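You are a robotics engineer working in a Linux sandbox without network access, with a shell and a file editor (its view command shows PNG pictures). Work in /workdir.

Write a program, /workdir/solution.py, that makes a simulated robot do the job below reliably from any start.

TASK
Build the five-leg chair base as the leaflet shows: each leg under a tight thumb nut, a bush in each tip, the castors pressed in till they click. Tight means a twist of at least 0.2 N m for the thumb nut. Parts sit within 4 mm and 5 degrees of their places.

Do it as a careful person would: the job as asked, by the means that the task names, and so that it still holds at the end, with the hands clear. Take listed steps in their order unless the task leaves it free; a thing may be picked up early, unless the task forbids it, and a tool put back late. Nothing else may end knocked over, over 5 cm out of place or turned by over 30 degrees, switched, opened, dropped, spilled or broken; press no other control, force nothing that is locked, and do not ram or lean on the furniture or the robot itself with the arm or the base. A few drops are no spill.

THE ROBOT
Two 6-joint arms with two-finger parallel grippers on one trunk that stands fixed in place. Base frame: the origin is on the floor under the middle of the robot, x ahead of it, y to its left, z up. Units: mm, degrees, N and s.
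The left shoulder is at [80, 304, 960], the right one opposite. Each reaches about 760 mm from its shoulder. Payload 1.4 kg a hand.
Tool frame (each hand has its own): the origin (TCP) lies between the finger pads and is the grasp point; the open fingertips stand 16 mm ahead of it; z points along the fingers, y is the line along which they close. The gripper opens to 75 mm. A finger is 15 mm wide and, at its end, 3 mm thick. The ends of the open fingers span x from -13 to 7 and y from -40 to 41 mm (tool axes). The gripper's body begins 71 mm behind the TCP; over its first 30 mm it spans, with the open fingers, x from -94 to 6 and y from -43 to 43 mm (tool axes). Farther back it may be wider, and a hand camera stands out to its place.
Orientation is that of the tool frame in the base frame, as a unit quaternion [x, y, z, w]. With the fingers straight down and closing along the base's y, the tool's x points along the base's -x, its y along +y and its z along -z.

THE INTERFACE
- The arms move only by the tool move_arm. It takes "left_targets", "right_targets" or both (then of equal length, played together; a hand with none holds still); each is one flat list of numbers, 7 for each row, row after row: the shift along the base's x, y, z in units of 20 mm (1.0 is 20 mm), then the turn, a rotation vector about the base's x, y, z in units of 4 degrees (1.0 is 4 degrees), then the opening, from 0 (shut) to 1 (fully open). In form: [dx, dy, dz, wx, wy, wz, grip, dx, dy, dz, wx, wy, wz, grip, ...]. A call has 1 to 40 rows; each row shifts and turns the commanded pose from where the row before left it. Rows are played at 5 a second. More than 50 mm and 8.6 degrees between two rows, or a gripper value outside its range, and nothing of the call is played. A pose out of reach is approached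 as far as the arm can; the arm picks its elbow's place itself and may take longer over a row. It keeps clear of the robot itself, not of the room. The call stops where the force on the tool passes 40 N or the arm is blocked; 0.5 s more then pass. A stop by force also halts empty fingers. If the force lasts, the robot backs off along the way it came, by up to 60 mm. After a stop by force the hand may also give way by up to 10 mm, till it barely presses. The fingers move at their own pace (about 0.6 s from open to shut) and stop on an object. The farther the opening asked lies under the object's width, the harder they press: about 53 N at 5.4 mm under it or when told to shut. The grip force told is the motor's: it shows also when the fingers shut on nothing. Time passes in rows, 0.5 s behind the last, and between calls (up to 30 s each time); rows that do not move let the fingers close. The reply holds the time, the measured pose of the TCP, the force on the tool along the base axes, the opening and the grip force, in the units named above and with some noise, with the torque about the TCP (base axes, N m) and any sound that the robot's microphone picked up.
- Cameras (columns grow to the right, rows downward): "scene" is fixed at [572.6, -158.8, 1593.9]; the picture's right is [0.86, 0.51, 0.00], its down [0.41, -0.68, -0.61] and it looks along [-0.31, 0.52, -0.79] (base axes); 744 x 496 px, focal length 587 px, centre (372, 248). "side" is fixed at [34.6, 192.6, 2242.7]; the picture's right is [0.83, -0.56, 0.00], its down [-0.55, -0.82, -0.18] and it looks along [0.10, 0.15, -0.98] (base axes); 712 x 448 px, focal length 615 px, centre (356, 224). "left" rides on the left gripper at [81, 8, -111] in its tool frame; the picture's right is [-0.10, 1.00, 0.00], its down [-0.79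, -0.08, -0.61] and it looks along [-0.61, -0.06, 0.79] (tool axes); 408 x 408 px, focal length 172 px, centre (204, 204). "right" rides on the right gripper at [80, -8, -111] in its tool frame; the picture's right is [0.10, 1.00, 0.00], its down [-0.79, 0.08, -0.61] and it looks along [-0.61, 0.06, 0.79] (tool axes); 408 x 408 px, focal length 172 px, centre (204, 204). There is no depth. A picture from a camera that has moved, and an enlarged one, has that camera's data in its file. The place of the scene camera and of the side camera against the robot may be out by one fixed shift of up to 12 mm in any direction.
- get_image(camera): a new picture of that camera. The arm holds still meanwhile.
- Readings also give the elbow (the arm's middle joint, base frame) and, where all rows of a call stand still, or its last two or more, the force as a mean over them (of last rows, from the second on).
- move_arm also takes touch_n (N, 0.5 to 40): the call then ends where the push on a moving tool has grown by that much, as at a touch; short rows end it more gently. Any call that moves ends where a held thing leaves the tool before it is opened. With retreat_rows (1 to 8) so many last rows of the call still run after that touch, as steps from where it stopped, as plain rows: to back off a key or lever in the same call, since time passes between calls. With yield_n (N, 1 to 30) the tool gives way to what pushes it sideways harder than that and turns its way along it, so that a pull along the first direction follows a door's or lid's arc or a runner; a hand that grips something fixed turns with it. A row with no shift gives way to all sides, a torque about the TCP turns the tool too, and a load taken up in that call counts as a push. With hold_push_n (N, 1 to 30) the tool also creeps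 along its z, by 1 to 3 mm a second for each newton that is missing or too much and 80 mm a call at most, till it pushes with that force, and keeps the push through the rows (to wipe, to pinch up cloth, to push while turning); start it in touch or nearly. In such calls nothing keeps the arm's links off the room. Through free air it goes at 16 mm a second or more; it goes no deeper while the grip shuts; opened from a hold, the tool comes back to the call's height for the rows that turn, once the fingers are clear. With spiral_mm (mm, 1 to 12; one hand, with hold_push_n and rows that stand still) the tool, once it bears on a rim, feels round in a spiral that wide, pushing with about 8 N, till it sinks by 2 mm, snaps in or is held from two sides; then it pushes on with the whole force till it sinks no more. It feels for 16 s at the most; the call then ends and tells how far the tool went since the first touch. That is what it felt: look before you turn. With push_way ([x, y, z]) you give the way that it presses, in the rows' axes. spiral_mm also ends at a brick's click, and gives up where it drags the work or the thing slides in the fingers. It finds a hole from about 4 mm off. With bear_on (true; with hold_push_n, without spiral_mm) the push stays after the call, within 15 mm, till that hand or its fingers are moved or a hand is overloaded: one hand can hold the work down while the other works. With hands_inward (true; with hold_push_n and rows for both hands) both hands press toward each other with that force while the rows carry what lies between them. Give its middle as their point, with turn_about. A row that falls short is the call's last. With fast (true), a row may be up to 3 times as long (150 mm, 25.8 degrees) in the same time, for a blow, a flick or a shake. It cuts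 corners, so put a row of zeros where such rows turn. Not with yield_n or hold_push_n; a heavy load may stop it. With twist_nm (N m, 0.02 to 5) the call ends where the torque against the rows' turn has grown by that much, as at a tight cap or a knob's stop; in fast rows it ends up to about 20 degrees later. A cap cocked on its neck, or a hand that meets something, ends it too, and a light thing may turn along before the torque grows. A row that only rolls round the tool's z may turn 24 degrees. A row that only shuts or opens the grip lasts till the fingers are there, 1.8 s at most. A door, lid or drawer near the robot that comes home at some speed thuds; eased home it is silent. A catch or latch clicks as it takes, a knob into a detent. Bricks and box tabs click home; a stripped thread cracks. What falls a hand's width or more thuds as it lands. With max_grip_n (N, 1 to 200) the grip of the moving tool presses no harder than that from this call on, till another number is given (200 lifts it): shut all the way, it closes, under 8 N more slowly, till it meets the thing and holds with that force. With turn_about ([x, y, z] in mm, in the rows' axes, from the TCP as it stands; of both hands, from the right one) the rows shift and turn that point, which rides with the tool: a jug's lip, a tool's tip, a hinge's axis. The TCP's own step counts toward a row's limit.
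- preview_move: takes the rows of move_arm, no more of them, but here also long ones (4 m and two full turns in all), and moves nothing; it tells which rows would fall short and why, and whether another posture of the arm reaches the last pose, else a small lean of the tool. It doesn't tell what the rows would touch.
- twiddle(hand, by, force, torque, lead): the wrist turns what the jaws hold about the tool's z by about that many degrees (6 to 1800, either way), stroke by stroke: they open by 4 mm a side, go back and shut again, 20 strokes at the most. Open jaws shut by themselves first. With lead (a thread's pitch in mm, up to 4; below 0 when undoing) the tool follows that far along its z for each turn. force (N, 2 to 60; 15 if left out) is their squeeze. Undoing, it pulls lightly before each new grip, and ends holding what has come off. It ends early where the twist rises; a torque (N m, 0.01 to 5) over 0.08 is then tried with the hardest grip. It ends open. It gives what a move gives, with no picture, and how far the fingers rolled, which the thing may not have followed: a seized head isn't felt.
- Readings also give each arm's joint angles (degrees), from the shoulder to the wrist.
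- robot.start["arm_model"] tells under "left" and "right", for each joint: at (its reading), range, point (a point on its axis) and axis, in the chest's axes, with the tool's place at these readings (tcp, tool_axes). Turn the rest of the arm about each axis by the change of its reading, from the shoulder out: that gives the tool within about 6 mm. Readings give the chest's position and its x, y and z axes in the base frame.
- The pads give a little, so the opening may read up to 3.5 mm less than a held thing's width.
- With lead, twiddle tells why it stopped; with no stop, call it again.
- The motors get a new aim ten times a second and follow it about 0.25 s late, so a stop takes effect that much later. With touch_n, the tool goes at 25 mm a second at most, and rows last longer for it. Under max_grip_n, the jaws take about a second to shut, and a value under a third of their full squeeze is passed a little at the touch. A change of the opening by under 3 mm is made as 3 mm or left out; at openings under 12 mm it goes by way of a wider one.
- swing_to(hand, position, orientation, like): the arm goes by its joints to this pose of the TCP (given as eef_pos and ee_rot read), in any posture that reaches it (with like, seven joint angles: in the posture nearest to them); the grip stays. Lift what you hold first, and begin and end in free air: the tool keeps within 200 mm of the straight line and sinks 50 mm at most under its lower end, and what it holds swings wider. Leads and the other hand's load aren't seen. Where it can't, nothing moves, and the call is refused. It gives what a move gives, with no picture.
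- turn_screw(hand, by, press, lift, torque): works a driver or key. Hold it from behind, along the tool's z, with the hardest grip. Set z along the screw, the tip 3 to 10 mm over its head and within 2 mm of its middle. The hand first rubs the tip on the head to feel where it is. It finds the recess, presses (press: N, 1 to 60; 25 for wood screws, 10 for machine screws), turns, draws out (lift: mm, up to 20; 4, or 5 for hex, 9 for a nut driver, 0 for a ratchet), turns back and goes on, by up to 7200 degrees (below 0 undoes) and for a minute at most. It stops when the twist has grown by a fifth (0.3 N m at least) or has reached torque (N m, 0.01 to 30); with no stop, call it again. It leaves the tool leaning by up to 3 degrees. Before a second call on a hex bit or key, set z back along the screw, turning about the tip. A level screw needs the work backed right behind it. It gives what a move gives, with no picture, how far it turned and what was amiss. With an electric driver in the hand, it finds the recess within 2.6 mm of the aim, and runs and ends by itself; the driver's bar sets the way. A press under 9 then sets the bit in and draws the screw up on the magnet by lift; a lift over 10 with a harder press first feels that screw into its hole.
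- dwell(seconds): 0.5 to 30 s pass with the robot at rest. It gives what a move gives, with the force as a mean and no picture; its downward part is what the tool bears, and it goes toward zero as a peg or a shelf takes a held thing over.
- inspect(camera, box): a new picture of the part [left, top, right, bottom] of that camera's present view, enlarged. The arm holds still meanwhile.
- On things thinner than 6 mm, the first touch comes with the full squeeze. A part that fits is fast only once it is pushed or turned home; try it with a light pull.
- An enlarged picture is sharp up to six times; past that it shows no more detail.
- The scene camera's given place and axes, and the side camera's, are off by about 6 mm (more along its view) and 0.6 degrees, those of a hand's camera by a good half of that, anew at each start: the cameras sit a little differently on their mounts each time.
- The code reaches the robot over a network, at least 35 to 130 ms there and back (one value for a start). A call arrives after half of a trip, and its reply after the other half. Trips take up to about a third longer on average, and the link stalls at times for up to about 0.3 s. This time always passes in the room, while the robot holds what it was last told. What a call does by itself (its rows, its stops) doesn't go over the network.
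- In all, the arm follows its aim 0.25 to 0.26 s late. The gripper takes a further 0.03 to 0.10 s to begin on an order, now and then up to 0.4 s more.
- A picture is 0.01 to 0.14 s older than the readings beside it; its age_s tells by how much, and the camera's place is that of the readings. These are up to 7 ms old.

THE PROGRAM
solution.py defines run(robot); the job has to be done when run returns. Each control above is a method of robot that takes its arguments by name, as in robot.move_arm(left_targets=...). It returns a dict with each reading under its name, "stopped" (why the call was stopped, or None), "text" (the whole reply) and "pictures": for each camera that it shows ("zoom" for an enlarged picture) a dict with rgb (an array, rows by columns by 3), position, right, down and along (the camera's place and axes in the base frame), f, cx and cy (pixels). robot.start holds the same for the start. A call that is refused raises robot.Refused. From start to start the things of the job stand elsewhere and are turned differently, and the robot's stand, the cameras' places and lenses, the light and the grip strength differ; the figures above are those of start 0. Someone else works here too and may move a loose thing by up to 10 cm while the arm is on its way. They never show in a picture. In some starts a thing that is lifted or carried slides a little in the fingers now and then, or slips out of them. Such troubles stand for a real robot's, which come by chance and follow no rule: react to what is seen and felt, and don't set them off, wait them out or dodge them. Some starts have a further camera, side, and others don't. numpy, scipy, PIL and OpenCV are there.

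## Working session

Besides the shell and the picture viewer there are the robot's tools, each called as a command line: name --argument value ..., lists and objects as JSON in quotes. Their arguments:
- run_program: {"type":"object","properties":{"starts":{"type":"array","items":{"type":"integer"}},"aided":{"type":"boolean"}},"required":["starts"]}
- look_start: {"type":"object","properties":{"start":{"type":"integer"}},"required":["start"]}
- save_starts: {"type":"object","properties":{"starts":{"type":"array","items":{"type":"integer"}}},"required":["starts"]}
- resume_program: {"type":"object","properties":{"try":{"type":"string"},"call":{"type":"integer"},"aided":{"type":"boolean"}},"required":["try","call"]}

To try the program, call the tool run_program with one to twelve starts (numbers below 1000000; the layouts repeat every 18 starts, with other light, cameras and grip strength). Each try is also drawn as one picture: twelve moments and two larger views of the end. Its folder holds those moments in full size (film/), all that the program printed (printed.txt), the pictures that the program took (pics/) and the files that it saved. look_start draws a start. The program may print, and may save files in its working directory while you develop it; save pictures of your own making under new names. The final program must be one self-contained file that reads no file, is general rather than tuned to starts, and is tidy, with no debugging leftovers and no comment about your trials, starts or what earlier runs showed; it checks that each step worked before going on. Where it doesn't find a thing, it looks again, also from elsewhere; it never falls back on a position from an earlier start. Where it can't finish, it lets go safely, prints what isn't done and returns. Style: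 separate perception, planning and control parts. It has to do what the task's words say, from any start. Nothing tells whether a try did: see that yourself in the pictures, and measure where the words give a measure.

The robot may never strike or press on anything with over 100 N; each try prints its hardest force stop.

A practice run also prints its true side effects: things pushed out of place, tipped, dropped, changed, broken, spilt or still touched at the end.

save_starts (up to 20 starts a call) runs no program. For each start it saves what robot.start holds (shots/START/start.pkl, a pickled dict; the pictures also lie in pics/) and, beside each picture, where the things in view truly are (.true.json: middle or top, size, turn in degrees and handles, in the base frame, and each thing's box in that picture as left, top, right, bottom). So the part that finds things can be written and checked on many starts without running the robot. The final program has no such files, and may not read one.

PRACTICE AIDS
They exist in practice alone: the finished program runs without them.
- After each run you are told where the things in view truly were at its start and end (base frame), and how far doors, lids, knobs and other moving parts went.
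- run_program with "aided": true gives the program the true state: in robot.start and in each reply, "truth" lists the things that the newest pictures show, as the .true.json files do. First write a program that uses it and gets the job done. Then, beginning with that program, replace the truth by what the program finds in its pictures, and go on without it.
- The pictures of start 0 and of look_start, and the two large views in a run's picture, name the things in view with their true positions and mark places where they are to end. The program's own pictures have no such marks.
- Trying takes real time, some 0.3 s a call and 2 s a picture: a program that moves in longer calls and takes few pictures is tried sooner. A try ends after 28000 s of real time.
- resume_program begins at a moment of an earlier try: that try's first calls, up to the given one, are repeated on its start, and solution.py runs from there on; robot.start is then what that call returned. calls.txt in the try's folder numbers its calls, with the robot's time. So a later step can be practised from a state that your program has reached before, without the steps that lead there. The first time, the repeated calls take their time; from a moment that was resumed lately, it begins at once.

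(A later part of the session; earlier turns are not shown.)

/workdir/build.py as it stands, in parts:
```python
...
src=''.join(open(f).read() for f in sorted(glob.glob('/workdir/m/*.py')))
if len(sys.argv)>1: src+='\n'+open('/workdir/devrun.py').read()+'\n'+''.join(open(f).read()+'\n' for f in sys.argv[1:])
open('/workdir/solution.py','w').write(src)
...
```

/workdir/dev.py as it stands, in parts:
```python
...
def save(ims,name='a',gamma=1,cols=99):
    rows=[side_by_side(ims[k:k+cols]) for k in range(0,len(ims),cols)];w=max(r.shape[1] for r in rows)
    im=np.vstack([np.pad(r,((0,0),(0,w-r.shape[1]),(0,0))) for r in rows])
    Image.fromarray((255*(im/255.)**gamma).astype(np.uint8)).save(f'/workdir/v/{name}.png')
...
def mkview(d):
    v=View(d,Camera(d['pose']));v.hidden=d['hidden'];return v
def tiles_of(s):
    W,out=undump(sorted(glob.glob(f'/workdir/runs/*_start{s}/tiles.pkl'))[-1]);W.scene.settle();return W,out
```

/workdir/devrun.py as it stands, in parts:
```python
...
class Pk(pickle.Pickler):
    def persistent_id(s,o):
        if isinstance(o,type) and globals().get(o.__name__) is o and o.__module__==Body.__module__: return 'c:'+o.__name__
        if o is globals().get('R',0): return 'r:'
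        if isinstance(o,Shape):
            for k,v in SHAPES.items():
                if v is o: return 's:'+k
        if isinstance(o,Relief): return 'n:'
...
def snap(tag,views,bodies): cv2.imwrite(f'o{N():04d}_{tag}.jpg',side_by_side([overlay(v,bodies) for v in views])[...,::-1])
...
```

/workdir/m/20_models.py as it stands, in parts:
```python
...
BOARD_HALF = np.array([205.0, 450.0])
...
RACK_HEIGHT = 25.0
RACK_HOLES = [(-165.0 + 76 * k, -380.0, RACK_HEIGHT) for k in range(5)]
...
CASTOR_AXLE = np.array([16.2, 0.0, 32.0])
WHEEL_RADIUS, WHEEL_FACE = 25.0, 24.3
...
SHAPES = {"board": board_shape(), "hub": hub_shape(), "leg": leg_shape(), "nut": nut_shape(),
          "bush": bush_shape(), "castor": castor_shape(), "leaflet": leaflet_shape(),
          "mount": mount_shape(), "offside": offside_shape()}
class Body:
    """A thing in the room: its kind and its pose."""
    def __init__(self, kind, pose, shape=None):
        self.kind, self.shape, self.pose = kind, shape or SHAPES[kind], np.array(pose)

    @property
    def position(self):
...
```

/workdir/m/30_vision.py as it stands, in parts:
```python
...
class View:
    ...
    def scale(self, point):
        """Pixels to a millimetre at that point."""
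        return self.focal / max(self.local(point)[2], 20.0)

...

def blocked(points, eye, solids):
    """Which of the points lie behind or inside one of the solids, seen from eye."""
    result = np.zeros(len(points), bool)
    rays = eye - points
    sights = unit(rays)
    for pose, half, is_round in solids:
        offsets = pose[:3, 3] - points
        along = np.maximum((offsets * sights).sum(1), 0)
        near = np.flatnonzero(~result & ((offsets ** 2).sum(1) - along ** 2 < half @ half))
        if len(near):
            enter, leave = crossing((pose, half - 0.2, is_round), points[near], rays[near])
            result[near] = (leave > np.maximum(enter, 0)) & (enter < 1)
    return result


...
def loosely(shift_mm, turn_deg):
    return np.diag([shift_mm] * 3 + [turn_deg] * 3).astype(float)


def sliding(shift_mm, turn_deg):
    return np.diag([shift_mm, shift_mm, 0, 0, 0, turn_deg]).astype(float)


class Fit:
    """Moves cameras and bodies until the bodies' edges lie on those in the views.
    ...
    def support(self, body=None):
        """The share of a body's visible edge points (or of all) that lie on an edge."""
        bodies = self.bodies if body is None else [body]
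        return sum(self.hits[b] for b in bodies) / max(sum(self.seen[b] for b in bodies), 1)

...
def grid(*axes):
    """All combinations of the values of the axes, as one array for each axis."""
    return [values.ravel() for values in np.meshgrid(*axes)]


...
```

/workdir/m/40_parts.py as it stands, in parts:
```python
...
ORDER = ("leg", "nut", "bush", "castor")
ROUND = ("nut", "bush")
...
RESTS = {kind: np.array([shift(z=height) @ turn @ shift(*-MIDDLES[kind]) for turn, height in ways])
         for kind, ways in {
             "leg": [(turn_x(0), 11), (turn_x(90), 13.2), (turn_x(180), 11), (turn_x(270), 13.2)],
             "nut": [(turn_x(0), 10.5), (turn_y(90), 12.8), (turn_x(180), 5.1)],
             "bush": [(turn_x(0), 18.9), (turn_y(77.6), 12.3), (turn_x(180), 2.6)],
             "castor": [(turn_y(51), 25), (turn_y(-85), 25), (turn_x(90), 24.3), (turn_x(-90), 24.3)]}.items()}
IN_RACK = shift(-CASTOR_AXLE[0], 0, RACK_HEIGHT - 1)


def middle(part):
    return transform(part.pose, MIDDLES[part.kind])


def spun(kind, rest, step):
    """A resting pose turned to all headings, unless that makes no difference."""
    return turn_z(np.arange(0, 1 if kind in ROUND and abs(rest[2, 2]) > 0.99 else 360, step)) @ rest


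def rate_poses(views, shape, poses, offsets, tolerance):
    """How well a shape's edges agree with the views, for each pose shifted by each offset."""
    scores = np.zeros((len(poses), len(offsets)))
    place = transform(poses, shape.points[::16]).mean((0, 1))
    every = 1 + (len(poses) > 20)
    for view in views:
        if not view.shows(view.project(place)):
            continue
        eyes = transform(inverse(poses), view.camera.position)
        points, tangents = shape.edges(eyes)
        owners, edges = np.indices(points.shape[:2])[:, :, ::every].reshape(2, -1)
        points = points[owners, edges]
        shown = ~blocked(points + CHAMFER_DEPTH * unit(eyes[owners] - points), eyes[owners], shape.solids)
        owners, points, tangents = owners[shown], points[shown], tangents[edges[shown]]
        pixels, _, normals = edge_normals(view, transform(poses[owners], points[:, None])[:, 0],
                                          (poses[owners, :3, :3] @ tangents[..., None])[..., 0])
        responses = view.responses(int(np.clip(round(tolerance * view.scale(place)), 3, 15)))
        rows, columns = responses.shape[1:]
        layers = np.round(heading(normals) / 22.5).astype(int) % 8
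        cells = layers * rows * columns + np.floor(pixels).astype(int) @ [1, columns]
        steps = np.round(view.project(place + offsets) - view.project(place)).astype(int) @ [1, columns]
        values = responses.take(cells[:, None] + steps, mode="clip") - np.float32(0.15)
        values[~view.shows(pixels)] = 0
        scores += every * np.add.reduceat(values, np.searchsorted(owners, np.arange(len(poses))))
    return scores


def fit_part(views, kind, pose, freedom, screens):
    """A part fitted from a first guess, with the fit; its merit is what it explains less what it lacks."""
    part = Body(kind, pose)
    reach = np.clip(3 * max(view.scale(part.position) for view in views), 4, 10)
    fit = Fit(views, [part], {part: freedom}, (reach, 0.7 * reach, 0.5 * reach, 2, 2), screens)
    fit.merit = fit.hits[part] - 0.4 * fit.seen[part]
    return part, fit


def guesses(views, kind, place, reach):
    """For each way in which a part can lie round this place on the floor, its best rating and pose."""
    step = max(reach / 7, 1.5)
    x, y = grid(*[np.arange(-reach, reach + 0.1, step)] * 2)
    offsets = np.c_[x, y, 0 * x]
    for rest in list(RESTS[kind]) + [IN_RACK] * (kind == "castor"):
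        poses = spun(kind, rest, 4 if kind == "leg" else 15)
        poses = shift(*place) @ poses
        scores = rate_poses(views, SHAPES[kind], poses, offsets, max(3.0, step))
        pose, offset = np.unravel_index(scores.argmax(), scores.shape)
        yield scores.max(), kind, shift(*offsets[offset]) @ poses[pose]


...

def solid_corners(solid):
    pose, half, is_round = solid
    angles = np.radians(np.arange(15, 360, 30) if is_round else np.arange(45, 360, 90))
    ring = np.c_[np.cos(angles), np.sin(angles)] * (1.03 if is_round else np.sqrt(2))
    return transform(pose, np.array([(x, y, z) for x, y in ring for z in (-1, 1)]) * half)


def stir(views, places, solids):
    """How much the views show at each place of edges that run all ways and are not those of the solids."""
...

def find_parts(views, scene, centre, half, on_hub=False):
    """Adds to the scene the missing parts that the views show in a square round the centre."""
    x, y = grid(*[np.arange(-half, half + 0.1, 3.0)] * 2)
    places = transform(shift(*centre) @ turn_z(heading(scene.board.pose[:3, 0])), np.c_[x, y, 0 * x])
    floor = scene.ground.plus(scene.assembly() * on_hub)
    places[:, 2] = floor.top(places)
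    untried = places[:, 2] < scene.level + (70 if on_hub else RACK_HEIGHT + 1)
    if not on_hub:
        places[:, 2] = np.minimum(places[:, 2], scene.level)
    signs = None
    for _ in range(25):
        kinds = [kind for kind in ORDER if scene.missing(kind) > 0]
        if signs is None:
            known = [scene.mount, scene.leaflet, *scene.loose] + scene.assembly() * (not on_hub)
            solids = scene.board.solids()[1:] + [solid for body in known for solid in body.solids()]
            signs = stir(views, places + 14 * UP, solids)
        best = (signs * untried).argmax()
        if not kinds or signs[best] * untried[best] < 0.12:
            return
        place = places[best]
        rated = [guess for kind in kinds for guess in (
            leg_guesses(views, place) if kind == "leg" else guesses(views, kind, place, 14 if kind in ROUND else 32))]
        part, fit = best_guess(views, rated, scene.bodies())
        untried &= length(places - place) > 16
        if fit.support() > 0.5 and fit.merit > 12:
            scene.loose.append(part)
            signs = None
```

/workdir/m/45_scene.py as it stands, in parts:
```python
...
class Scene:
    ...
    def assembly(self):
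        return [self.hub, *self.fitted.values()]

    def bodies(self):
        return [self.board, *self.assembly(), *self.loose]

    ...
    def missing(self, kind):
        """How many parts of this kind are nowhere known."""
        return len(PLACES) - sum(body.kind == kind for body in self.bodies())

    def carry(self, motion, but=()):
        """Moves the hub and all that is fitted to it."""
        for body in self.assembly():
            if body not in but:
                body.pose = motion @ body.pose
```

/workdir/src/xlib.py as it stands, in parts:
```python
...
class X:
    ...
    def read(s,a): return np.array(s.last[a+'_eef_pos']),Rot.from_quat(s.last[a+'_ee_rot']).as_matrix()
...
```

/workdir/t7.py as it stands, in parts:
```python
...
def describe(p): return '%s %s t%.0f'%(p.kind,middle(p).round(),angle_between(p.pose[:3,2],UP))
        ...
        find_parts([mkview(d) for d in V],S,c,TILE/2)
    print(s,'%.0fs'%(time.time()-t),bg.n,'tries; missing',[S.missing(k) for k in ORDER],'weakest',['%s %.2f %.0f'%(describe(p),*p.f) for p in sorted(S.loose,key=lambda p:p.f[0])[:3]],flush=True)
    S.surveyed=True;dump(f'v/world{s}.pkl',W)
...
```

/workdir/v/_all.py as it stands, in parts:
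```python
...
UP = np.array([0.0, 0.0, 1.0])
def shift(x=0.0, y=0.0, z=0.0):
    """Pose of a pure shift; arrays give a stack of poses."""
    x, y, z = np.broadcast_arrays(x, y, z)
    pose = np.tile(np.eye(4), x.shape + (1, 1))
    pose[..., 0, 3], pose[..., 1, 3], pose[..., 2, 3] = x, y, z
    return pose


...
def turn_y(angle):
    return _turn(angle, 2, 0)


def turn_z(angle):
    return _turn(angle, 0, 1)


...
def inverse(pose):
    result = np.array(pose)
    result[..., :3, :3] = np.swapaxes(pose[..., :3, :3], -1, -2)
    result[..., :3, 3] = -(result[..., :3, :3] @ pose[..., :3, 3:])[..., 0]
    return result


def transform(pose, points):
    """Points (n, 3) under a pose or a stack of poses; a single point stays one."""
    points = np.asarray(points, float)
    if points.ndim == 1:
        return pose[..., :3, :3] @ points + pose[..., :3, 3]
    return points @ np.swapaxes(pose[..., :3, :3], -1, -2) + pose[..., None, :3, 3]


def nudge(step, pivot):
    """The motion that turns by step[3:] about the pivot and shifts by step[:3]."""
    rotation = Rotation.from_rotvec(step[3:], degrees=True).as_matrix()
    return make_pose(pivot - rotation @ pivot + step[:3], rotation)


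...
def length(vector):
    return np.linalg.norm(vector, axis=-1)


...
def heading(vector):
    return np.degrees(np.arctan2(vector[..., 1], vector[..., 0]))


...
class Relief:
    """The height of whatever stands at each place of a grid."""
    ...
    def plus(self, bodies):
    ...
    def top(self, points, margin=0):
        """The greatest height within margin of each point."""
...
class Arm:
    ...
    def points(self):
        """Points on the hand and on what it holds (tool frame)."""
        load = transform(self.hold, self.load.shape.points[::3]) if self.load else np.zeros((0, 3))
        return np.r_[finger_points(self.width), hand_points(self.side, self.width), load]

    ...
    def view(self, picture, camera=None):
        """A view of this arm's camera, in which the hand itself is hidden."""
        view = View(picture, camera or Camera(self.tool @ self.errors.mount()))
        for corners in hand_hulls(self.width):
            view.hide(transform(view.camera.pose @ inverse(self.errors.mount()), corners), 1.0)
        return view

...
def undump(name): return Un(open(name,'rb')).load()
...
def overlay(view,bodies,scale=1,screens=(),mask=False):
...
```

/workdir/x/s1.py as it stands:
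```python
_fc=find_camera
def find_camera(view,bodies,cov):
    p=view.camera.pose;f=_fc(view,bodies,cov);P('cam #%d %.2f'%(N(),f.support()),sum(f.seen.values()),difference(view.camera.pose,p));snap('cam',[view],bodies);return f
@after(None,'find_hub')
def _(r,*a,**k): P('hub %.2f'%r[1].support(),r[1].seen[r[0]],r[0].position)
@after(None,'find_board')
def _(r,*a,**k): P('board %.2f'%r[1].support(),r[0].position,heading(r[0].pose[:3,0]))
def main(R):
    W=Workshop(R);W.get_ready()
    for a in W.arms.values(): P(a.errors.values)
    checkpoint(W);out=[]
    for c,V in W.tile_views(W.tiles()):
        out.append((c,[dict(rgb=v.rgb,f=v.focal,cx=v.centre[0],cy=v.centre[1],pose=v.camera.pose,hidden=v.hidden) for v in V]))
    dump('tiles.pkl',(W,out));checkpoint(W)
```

```bash
cd /workdir; python - <<'E'
def sub(f,a,b,n=1):
    s=open(f).read();assert a in s,(f,a);open(f,'w').write(s.replace(a,b,n))
f='m/40_parts.py'
s=open(f).read()
i=s.index('def guesses(');j=s.index('def solid_corners')
s=s[:i]+'''def guesses(views, kind, place, reach, ends=(0,)):
    """The best pose, with its rating, for each way in which a part can lie round this place on the floor."""
    step = max(reach / 7, 1.5)
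    x, y = grid(*[np.arange(-reach, reach + 0.1, step)] * 2)
    offsets, found = np.c_[x, y, 0 * x], []
    for rest in list(RESTS[kind]) + [IN_RACK] * (kind == "castor"):
        poses = shift(*place) @ np.concatenate(
            [spun(kind, shift(end) @ rest, 5 if kind == "leg" else 15) for end in ends])
        scores = rate_poses(views, SHAPES[kind], poses, offsets, max(3.0, step))
        pose, offset = np.unravel_index(scores.argmax(), scores.shape)
        found.append((scores.max(), shift(*offsets[offset]) @ poses[pose]))
    return sorted(found, key=lambda guess: -guess[0])


def best_guess(views, kind, poses, screens):
    """Fits guesses as lying flat, and the best of them also as leaning; returns the best part with its fit."""
    results = [fit_part(views, kind, pose, sliding(4, 0 if kind in ROUND and abs(pose[2, 2]) > 0.99 else 8), screens)
               for pose in poses]
    part, fit = max(results, key=lambda result: result[1].merit)
    if 0.3 < fit.support() < 0.85:
        results.append(fit_part(views, kind, part.pose, loosely(4, 8), screens))
        results[-1][1].merit -= 0.08 * fit.seen[part]
    return max(results, key=lambda result: result[1].merit)


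def identify(views, place, screens):
    """The part that shows round a place on the floor, or None."""
    rated = {"leg": guesses(views, "leg", place, 14, (-69, 69)), "castor": guesses(views, "castor", place, 32),
             **{kind: guesses(views, kind, place, 14) for kind in ROUND}}
    enough = max(0.5 * max(found[0][0] for found in rated.values()), 12 * len(views))
    parts = []
    for kind, found in rated.items():
        poses = [pose for score, pose in found[:3] if score > max(enough, 0.75 * found[0][0])]
        if poses:
            part, fit = best_guess(views, kind, poses, screens)
            taken = inside(transform(part.pose, part.shape.points),
                           [solid for body in screens if body.kind in ORDER for solid in body.solids()], 1)
            if fit.support() > (0.6 if kind == "leg" else 0.45) and fit.merit > 9 * len(views) and taken.mean() < 0.2:
                part.merit = fit.merit
                parts.append(part)
    return max(parts, key=lambda part: part.merit, default=None)


'''+s[j:]
i=s.index('def find_parts')
s=s[:i]+'''def find_parts(views, scene, centre, half, on_hub=False):
    """Finds anew the loose parts in a square round the centre; on_hub, also those that lie on the assembly."""
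    square = shift(*centre) @ turn_z(heading(scene.board.pose[:3, 0]))
    scene.loose = [part for part in scene.loose if abs(transform(inverse(square), middle(part))[:2]).max() > half]
    x, y = grid(*[np.arange(-half - 12, half + 12.1, 3.0)] * 2)
    places = transform(square, np.c_[x, y, 0 * x])
    places[:, 2] = np.maximum(np.minimum(scene.ground.top(places), scene.level),
                              Relief(0).plus(scene.assembly() * on_hub).top(places))
    untried, signs = np.ones(len(places), bool), None
    for _ in range(20):
        if signs is None:
            known = [scene.mount, scene.leaflet, *scene.loose] + scene.assembly() * (not on_hub)
            solids = scene.board.solids()[1:] + [solid for body in known for solid in body.solids()]
            signs = stir(views, places + 14 * UP, solids)
        best = (signs * untried).argmax()
        if signs[best] * untried[best] < 0.12:
            return
        untried &= length(places - places[best]) > 20
        part = identify(views, places[best], scene.bodies())
        if part:
            scene.loose.append(part)
            signs = None
'''
open(f,'w').write(s)
sub('m/30_vision.py','''def blocked(''','''def inside(points, solids, margin=0.0):
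    """Which of the points lie within margin of one of the solids."""
    result = np.zeros(points.shape[:-1], bool)
    for pose, half, is_round in solids:
        local = (points - pose[:3, 3]) @ pose[:3, :3]
        result |= (abs(local) < half + margin).all(-1) & (length(local[..., :2]) * is_round < half[0] + margin)
    return result


def blocked(''')
sub('m/20_models.py','''shape or SHAPES[kind], np.array(pose)
''','''shape or SHAPES[kind], np.array(pose)
        self.merit = 0.0        # how clearly it was seen
''')
sub('m/45_scene.py','''    def carry(''','''    def drop_surplus(self):
        """Forgets the least clearly seen parts of a kind of which there are too many."""
        for part in sorted(self.loose, key=lambda part: part.merit):
            if self.missing(part.kind) < 0:
                self.loose.remove(part)

    def carry(''')
s=open('t7.py').read()
i=s.index('_bg=');j=s.index('ims=[]')
s=s[:i]+'''_id=dev.identify;V_=os.environ.get('V')
def bg(views,place,screens):
    p=_id(views,place,screens);bg.n+=1
    if V_: print('   ',place.round(),p and (describe(p),int(p.merit)))
    return p
dev.identify=bg
'''+s[j:]
s=s.replace('''['%s %.2f %.0f'%(describe(p),*p.f) for p in sorted(S.loose,key=lambda p:p.f[0])[:3]],flush=True)''','''['%s %.0f'%(describe(p),p.merit) for p in sorted(S.loose,key=lambda p:p.merit)[:3]],flush=True);S.drop_surplus()''')
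open('t7.py','w').write(s)
E
export OMP_NUM_THREADS=1; (python t7.py b 12 &  python -m cProfile -o v/prof t7.py a 1 0; wait); python -c "
import pstats;pstats.Stats('v/prof').sort_stats('tottime').print_stats(8)" | tail -12 | cut -c1-130
```

```text
12 61s 135 tries; missing [0, -2, 0, 1] weakest ['nut [ 728. -112.  741.] t0 39', 'nut [276. 566. 753.] t90 47', 'nut [275. 609. 753.] t90 51']
1 74s 138 tries; missing [0, -2, -1, 0] weakest ['bush [302. 536. 750.] t180 39', 'castor [ 783. -367.  763.] t85 41', 'nut [300. 517. 760.] t95 47']
0 52s 128 tries; missing [-1, -2, 0, 3] weakest ['nut [-127.  623.  749.] t84 33', 'nut [-136.  637.  754.] t90 37', 'leg [457. 173. 752.] t180 44']

   ncalls  tottime  percall  cumtime  percall filename:lineno(function)
  1816941   28.953    0.000   28.953    0.000 {method 'reduce' of 'numpy.ufunc' objects}
     3990   15.745    0.004   86.720    0.022 /workdir/v/_all.py:966(rate_poses)
     9513   13.954    0.001   13.954    0.001 {method 'take' of 'numpy.ndarray' objects}
     9513   10.590    0.001   10.590    0.001 {method 'reduceat' of 'numpy.ufunc' objects}
    16442    9.891    0.001   36.149    0.002 /workdir/v/_all.py:714(blocked)
    68575    4.551    0.000   13.399    0.000 /workdir/v/_all.py:691(crossing)
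     1936    3.482    0.002    3.482    0.002 {GaussianBlur}
     9513    2.747    0.000   11.486    0.001 /workdir/v/_all.py:667(responses)
```

View /workdir/v/a.png

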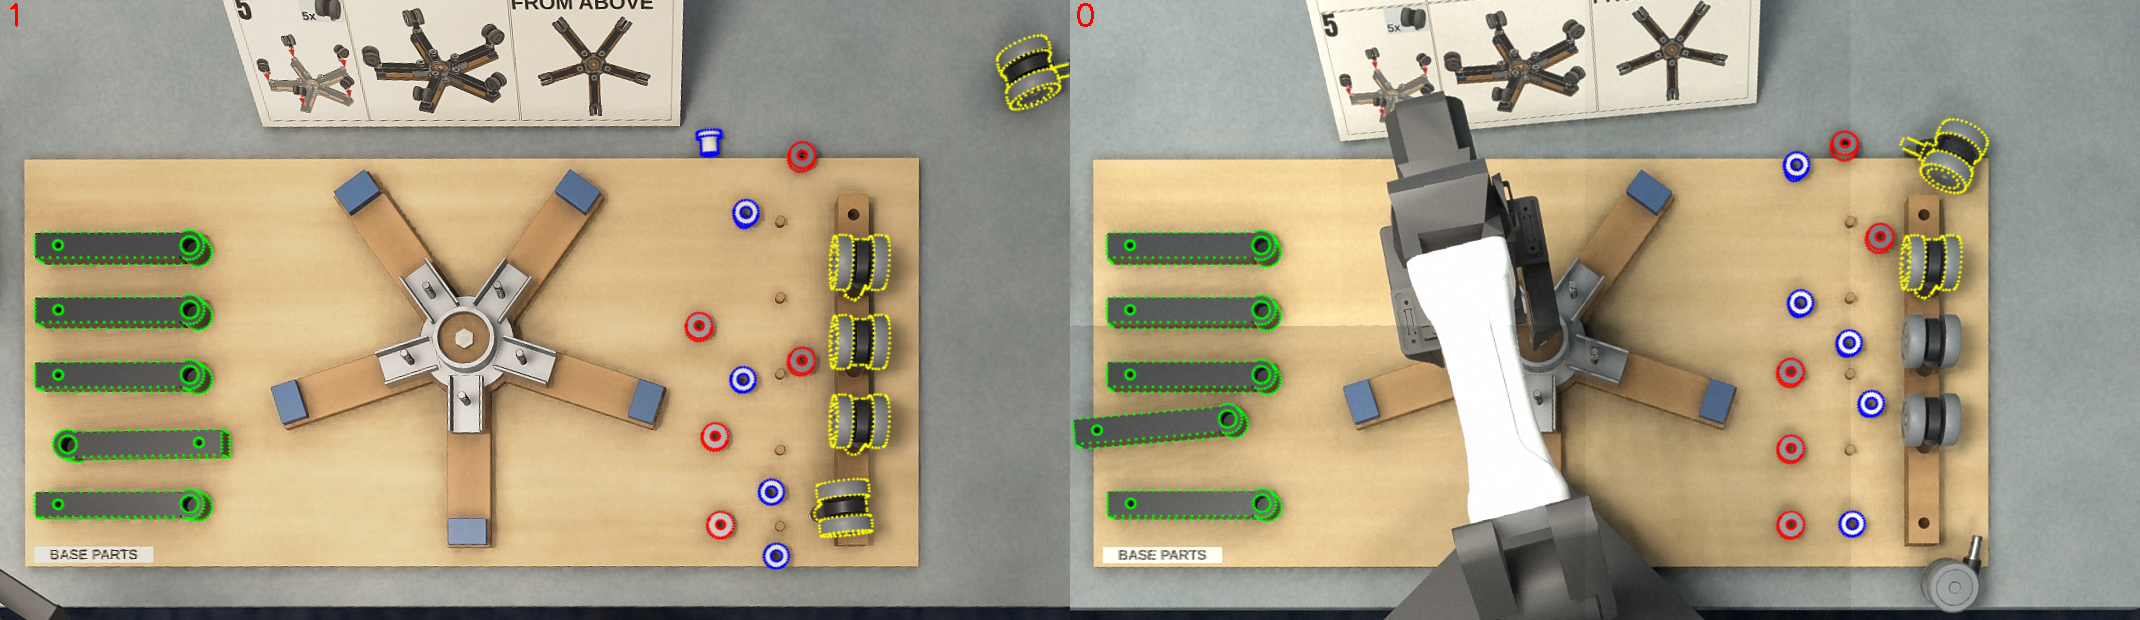

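```bash
cd /workdir; python - <<'E'
s=open('t7.py').read()
s=s.replace("if V_: print('   ',place.round(),p and (describe(p),int(p.merit)))","fr=sys._getframe(1).f_locals;sg=fr['signs'][fr['best']]\n    if V_: print('%d,%d:%.2f%s'%(*place[:2],sg,' %s%d'%(p.kind.upper(),p.merit) if p else ''),end='; ')")
open('t7.py','w').write(s)
E
export OMP_NUM_THREADS=1; (V=1 python t7.py b 12 >v/1.txt &  V=1 python t7.py a 0 > v/0.txt; wait); cat v/0.txt v/1.txt
cat > t6.py <<'E'
from dev import *
W,T=tiles_of(0);S=undump('v/world0.pkl').scene
save([cv2.resize(overlay(mkview(d),S.bodies(),mask=True),None,fx=.8,fy=.8) for c,V in (T[3],) for d in V],'a',cols=3)
E
python t6.py
```

```text
578,466:0.48 BUSH117; 488,309:0.46 BUSH66; 484,373:0.45 BUSH93; 631,443:0.42 NUT53; 582,369:0.36 NUT52; 595,453:0.26; 635,422:0.23; 495,354:0.22; 340,497:0.20; 328,480:0.19; 503,295:0.19; 470,537:0.17; 597,473:0.17; 321,503:0.15; 650,436:0.14; 470,562:0.14; 338,460:0.13; 616,432:0.13; 487,304:0.48 BUSH103; 430,327:0.47 NUT105; 377,274:0.46 NUT96; 324,222:0.45 NUT80; 459,251:0.45 BUSH83; 355,173:0.33 BUSH92; 222,188:0.30; 277,124:0.27; 372,185:0.27; 236,160:0.26; 289,107:0.26; 258,130:0.24; 302,90:0.24; 181,237:0.22; 209,268:0.22; 255,154:0.22; 201,396:0.21; 308,113:0.20; 194,220:0.20; 379,357:0.19; 632,438:0.47 NUT66; 587,355:0.43 NUT69; 665,387:0.41 CASTOR84; 718,346:0.35; 731,121:0.29; 574,249:0.29 CASTOR41; 595,283:0.26 CASTOR122; 707,98:0.26; 502,304:0.24; 852,242:0.22; 704,336:0.21; 655,347:0.21; 640,421:0.18; 680,329:0.17; 617,427:0.17; 602,451:0.17; 875,274:0.17; 500,349:0.16; 629,300:0.16; 731,363:0.16; 417,68:0.50; 488,303:0.48 BUSH62; 458,252:0.43 BUSH79; 428,53:0.37; 714,105:0.35; 512,-82:0.35; 362,68:0.33; 402,78:0.33; 356,185:0.32 BUSH68; 390,49:0.31; 533,-74:0.31; 459,-59:0.31; 621,12:0.30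; 377,96:0.30; 491,-82:0.30; 589,-19:0.30; 449,-39:0.30; 345,51:0.29; 659,50:0.29; 519,208:0.29 LEG43; 147,788:0.46 LEG152; -2,935:0.43; 101,746:0.42 LEG123; 27,965:0.39; 76,1013:0.35; -29,908:0.33; 42,980:0.28; 12,950:0.27; 61,999:0.25; -10,918:0.25; 84,962:0.24; -44,893:0.22; 91,1028:0.21; 86,982:0.19; 33,946:0.16; 10,922:0.14; 106,1043:0.13; 84,941:0.12; 4,692:0.49 LEG164; 59,696:0.48 LEG161; -32,609:0.44 LEG150; -127,629:0.42 NUT32; -165,667:0.39; -186,684:0.38; -144,646:0.37 NUT36; -239,648:0.33; -212,608:0.29; -44,893:0.29; -104,601:0.29; -191,603:0.28; -273,665:0.28; -261,652:0.27; -227,631:0.27; -165,561:0.26; -246,667:0.25; -176,588:0.25; -60,467:0.25; -142,542:0.24; 338,495:0.19; 325,478:0.17; 330,703:0.16; -64,454:0.23; -95,503:0.23; -70,474:0.22; 200,396:0.22; -89,480:0.20; -74,495:0.18; 332,502:0.18; -49,469:0.17; 321,479:0.16; 0 45s 128 tries; missing [-1, -2, 0, 3] weakest ['nut [-127.  623.  749.] t84 33', 'nut [-136.  637.  754.] t90 37', 'leg [457. 173. 752.] t180 44']
721,-110:0.49 NUT71; 669,-75:0.47 BUSH124; 663,-39:0.44 BUSH122; 596,-10:0.44 NUT103; 682,-93:0.39; 694,-107:0.33; 667,-108:0.29; 678,-54:0.24; 690,-75:0.21; 617,-16:0.20; 655,-90:0.19; 646,-111:0.17; 709,-92:0.16; 648,83:0.15; 672,110:0.12; 425,-109:0.46 NUT105; 390,-20:0.45 NUT105; 287,-91:0.45 BUSH109; 373,-80:0.45 BUSH120; 303,-18:0.42 NUT71; 476,-99:0.38 BUSH120; 243,168:0.29; 240,-8:0.28; 241,-53:0.28; 241,-74:0.26; 237,-32:0.26; 247,112:0.26; 231,9:0.23; 210,0:0.22; 234,186:0.21; 242,75:0.20; 239,27:0.19; 222,-17:0.19; 311,-93:0.17; 221,63:0.16; 724,-114:0.46 NUT38; 683,-157:0.43; 701,-150:0.39; 682,-91:0.36; 719,-141:0.34; 668,-142:0.34; 695,-171:0.33; 691,-109:0.32; 664,-100:0.31; 667,-121:0.29; 691,-133:0.29; 533,-183:0.29 CASTOR131; 687,-229:0.28; 504,-217:0.27; 677,-178:0.27;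 719,-162:0.27; 650,-175:0.25; 504,-196:0.23 CASTOR67; 700,-90:0.22; 742,-123:0.22; 323,-277:0.45 CASTOR164; 296,-89:0.44 BUSH100; 425,-110:0.43 NUT84; 459,-191:0.42 CASTOR118; 476,-100:0.38 BUSH108; 245,-135:0.29; 412,-198:0.28 CASTOR152; 442,-200:0.29; 493,-214:0.28; 472,-208:0.28; 244,-390:0.26; 514,-220:0.26; 280,-233:0.25; 287,-107:0.25; 379,-396:0.24; 516,-190:0.24; 244,-81:0.22; 454,-221:0.22; 360,-322:0.21; 537,-189:0.21; 584,488:0.48 LEG234; 521,490:0.45 LEG223; 562,700:0.42; 604,698:0.42; 646,702:0.41; 709,703:0.41; 667,702:0.37; 688,703:0.31; 583,695:0.29; 625,701:0.28; 730,703:0.26; 641,684:0.25; 541,700:0.23; 677,669:0.23; 569,682:0.21; 617,683:0.21; 659,666:0.19; 596,680:0.18; 716,685:0.16; 662,684:0.16; 453,485:0.47 LEG208; 412,464:0.46 LEG191; 324,483:0.44 LEG194; 281,563:0.42 NUT46; 280,620:0.40 NUT51; 276,641:0.32; 243,473:0.31; 267,659:0.28; 280,587:0.27; 284,533:0.27; 222,655:0.25; 238,451:0.22; 204,634:0.22; 209,547:0.21; 214,595:0.21; 215,574:0.21; 237,493:0.20; 225,634:0.20; 214,616:0.18; 294,650:0.18; 668,315:0.17; 243,169:0.29; 238,454:0.22; 234,187:0.20; 226,427:0.16; 209,241:0.15; 224,406:0.15; 234,313:0.14; 216,166:0.14; 236,367:0.14; 297,185:0.14; 234,151:0.14; 204,310:0.13; 215,367:0.13; 232,253:0.13; 208,436:0.13; 213,187:0.13; 206,220:0.13; 247,437:0.13; 233,388:0.12; 12 54s 135 tries; missing [0, -2, 0, 1] weakest ['nut [ 728. -112.  741.] t0 39', 'nut [276. 566. 753.] t90 47', 'nut [275. 609. 753.] t90 51']Traceback (most recent call last):
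  File "/workdir/t6.py", line 2, in <module>
    W,T=tiles_of(0);S=undump('v/world0.pkl').scene
                      ~~~~~~^^^^^^^^^^^^^^^^
  File "/workdir/v/_all.py", line 1648, in undump
    def undump(name): return Un(open(name,'rb')).load()
                             ~~~~~~~~~~~~~~~~~~~~~~~~^^
TypeError: 'NoneType' object cannot be interpreted as an integer
```

View /workdir/v/a.png

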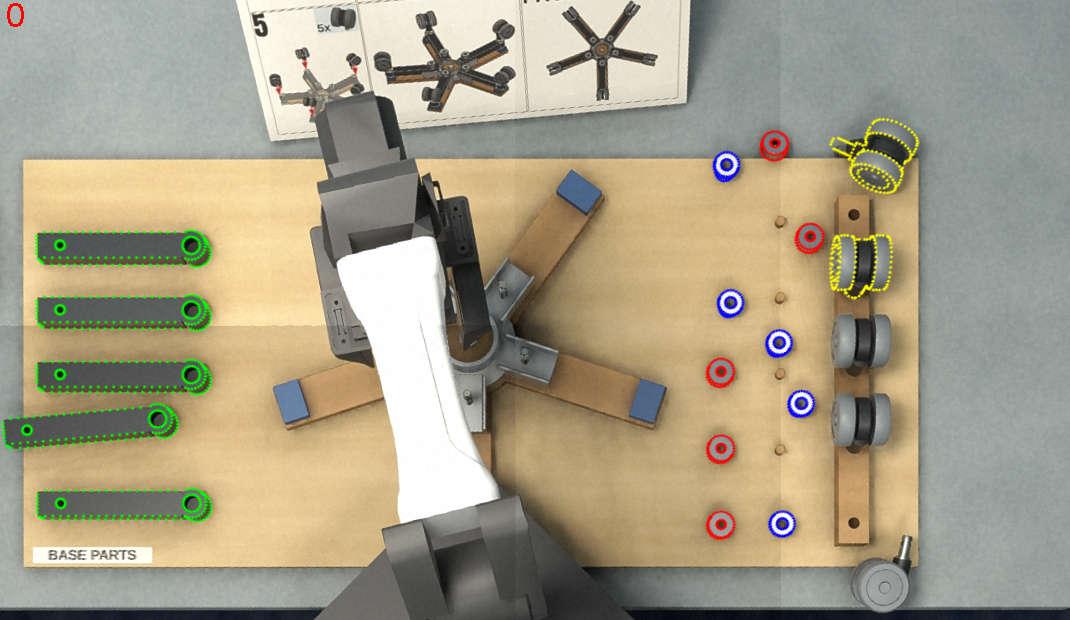

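View /workdir/v/b.png

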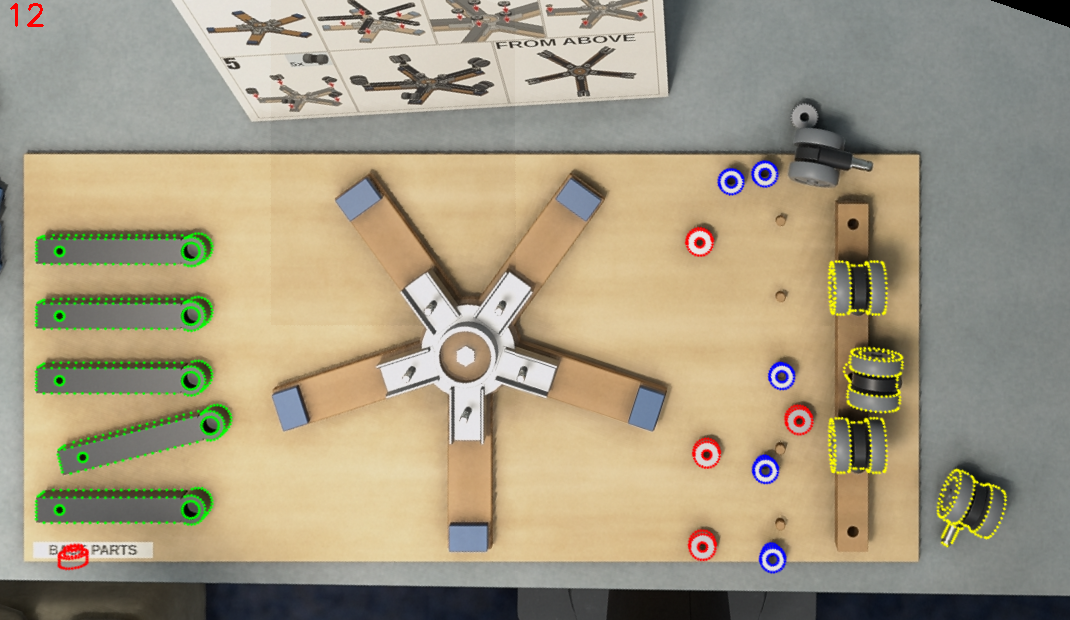

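```bash
cd /workdir; python - <<'E'
def sub(f,a,b,n=1):
    s=open(f).read();assert a in s,(f,a);open(f,'w').write(s.replace(a,b,n))
sub('devrun.py',"        if o is globals().get('R',0): return 'r:'","        if isinstance(o,Logged): return 'r:'")
f='m/40_parts.py'
s=open(f).read()
i=s.index('def fit_part(');j=s.index('def solid_corners')
s=s[:i]+'''def stands(kind, pose):
    """Whether a round part has its axis upright, so that its heading does not matter."""
    return kind in ROUND and abs(pose[2, 2]) > 0.99


def spun(kind, rest, step):
    return turn_z(np.arange(0, 1 if stands(kind, rest) else 360, step)) @ rest


def fit_part(views, kind, pose, freedom, screens):
    """A part fitted from a first guess, with its support; its merit is what it explains less what it lacks."""
    part = Body(kind, pose)
    reach = np.clip(3 * max(view.scale(part.position) for view in views), 4, 10)
    fit = Fit(views, [part], {part: freedom}, (reach, 0.7 * reach, 0.5 * reach, 2, 2), screens)
    above_clutter = rate_poses(views, part.shape, part.pose[None], np.zeros((1, 3)), 3.0)[0, 0]
    part.merit, part.support = (fit.hits[part] - 0.4 * fit.seen[part] + above_clutter) / len(views), fit.support()
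    return part


def guesses(views, kind, place, reach, floor, ends=(0,)):
    """The best pose, with its rating, for each way in which a part can lie on the floor round this place."""
    step = max(reach / 7, 1.5)
    x, y = grid(*[np.arange(-reach, reach + 0.1, step)] * 2)
    offsets = np.c_[x, y, 0 * x]
    offsets[:, 2] = floor.top(place + offsets, 2) - place[2]
    rests, found = list(RESTS[kind]), []
    if kind == "castor" and np.ptp(offsets[:, 2]) > 5:
        rests += [nudge(np.r_[0, 0, 0, lean, 0, 0], WHEEL_RADIUS * UP) @ rest for rest in rests[:2] for lean in (-14, 14)]
    for rest in rests:
        poses = shift(*place) @ np.concatenate(
            [spun(kind, shift(end) @ rest, 5 if kind == "leg" else 15) for end in ends])
        scores = rate_poses(views, SHAPES[kind], poses, offsets, max(3.0, step))
        pose, offset = np.unravel_index(scores.argmax(), scores.shape)
        found.append((scores.max() / len(views), shift(*offsets[offset]) @ poses[pose]))
    return sorted(found, key=lambda guess: -guess[0])


def best_guess(views, kind, poses, screens):
    """Fits guesses as lying just so, and the best of them also as leaning, and returns the best part."""
    parts = [fit_part(views, kind, pose, sliding(4, 0 if stands(kind, pose) else 8), screens) for pose in poses]
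    part = max(parts, key=lambda part: part.merit)
    if 0.25 < part.support < 0.88:
        leaning = fit_part(views, kind, part.pose, loosely(4, 8), screens)
        if leaning.support > part.support + 0.07 and leaning.merit > 1.1 * part.merit:
            return leaning
    return part


def believable(part, screens):
    """Whether a fitted part shows well enough, and not where another is."""
    others = [solid for body in screens if body.kind in ORDER for solid in body.solids()]
    return (part.support > (0.6 if part.kind == "leg" else 0.42) and part.merit > 22
            and inside(transform(part.pose, part.shape.points), others, 1).mean() < 0.2)


def identify(views, place, floor, screens):
    """The part that shows round a place on the floor, or None."""
    rated = {"leg": guesses(views, "leg", place, 14, floor, (-69, 69)),
             "castor": guesses(views, "castor", place, 32, floor),
             **{kind: guesses(views, kind, place, 14, floor) for kind in ROUND}}
    enough = max(0.5 * max(found[0][0] for found in rated.values()), 14)
    parts = [best_guess(views, kind, [pose for score, pose in found[:3] if score > 0.75 * found[0][0]], screens)
             for kind, found in rated.items() if found[0][0] > enough]
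    return max((part for part in parts if believable(part, screens)), key=lambda part: part.merit, default=None)


def racked_castor(views, hole, screens):
    """The castor that stands in the rack's hole at this place, or None."""
    poses = shift(*hole - UP) @ turn_z(np.arange(0, 360, 6.0)) @ turn_y(2)
    scores = rate_poses(views, SHAPES["castor"], poses, np.zeros((1, 3)), 3.0)
    part = fit_part(views, "castor", poses[scores.argmax()], np.diag([0.3, 0.3, 0.1, 1, 1, 6]), screens)
    return part if believable(part, screens) and part.support > 0.55 and length(part.position - hole) < 4 else None


'''+s[j:]
i=s.index('def spun(');j=s.index('def rate_poses');s=s[:i]+s[j:]
s=s.replace("IN_RACK = shift(-CASTOR_AXLE[0], 0, RACK_HEIGHT - 1)\n","")
i=s.index('def find_parts')
s=s[:i]+'''def find_parts(views, scene, centre, half, thorough=False):
    """Finds anew the loose parts in a square round the centre; if thorough, also faint ones and those on the hub."""
    square = inverse(shift(*centre) @ turn_z(heading(scene.board.pose[:3, 0])))
    scene.loose = [part for part in scene.loose if abs(transform(square, middle(part))[:2]).max() > half]
    for hole in transform(scene.board.pose, RACK_HOLES):
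        part = abs(transform(square, hole)[:2]).max() < half + 20 and racked_castor(views, hole, scene.bodies())
        scene.loose += [part] if part else []
    x, y = grid(*[np.arange(-half - 12, half + 12.1, 3.0)] * 2)
    places = transform(inverse(square), np.c_[x, y, 0 * x])
    floor = Relief(np.minimum(scene.ground.heights, scene.level)).plus(scene.assembly() * thorough)
    places[:, 2] = floor.top(places)
    on_board = transform(inverse(scene.board.pose), places)
    untried, signs = (on_board[:, 0] > -BOARD_HALF[0] - 45) & (on_board[:, 1] < BOARD_HALF[1] + 12), None
    for _ in range(30):
        if signs is None:
            known = [scene.mount, scene.leaflet, *scene.loose] + scene.assembly() * (not thorough)
            solids = scene.board.solids()[1:] + [solid for body in known for solid in body.solids()]
            signs = stir(views, places + 14 * UP, solids)
        best = (signs * untried).argmax()
        if signs[best] * untried[best] < (0.15 if thorough else 0.27):
            return
        untried &= length(places - places[best]) > 20
        part = identify(views, places[best], floor, scene.bodies())
        if part:
            scene.loose.append(part)
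            signs = None
'''
open(f,'w').write(s)
sub('m/20_models.py',"self.merit = 0.0        # how clearly it was seen","self.merit = self.support = 0.0         # how clearly it was seen")
sub('m/45_scene.py','''    def drop_surplus(self):
        """Forgets the least clearly seen parts of a kind of which there are too many."""
        for part in sorted(self.loose, key=lambda part: part.merit):
            if self.missing(part.kind) < 0:
                self.loose.remove(part)
''','''    def supply(self, kind):
        """The loose parts of a kind; of too many, the most clearly seen."""
        parts = sorted((part for part in self.loose if part.kind == kind), key=lambda part: -part.merit)
        return parts[:len(parts) + self.missing(kind)]
''')
s=open('t7.py').read()
s=s.replace("def bg(views,place,screens):\n    p=_id(views,place,screens)","def bg(views,place,floor,screens):\n    p=_id(views,place,floor,screens)")
s=s.replace('''['%s %.0f'%(describe(p),p.merit) for p in sorted(S.loose,key=lambda p:p.merit)[:3]],flush=True);S.drop_surplus()''','''['%s %.0f/%.2f'%(describe(p),p.merit,p.support) for p in sorted(S.loose,key=lambda p:p.merit)[:2-sum(min(S.missing(k),0) for k in ORDER)]],flush=True)''')
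open('t7.py','w').write(s)
s=open('x/s1.py').read().replace("def find_camera(view,bodies,cov):","def find_camera(view,bodies,*a):").replace("_fc(view,bodies,cov)","_fc(view,bodies,*a)").replace(";snap('cam',[view],bodies)","")
open('x/s1.py','w').write(s)
E
export OMP_NUM_THREADS=1; (python t7.py b 12 &  python t7.py a 1; wait); python build.py x/s1.py
```

```text
1 27s 38 tries; missing [-1, -4, 0, 0] weakest ['leg [262. 276. 747.] t88 35/0.61', 'castor [ 349. -184.  772.] t83 35/0.47', 'nut [302. 533. 760.] t90 37/0.53', 'nut [305. 590. 760.] t90 39/0.58', 'nut [300. 516. 760.] t95 40/0.61', 'nut [300. 555. 760.] t95 47/0.71', 'nut [ 497. -143.  758.] t0 54/0.88']
12 29s 44 tries; missing [0, -2, 0, 1] weakest ['nut [276. 566. 753.] t90 28/0.66', 'nut [ 728. -112.  741.] t0 32/0.59', 'nut [275. 609. 753.] t90 33/0.61', 'nut [299. -18. 750.] t0 52/0.95']
```

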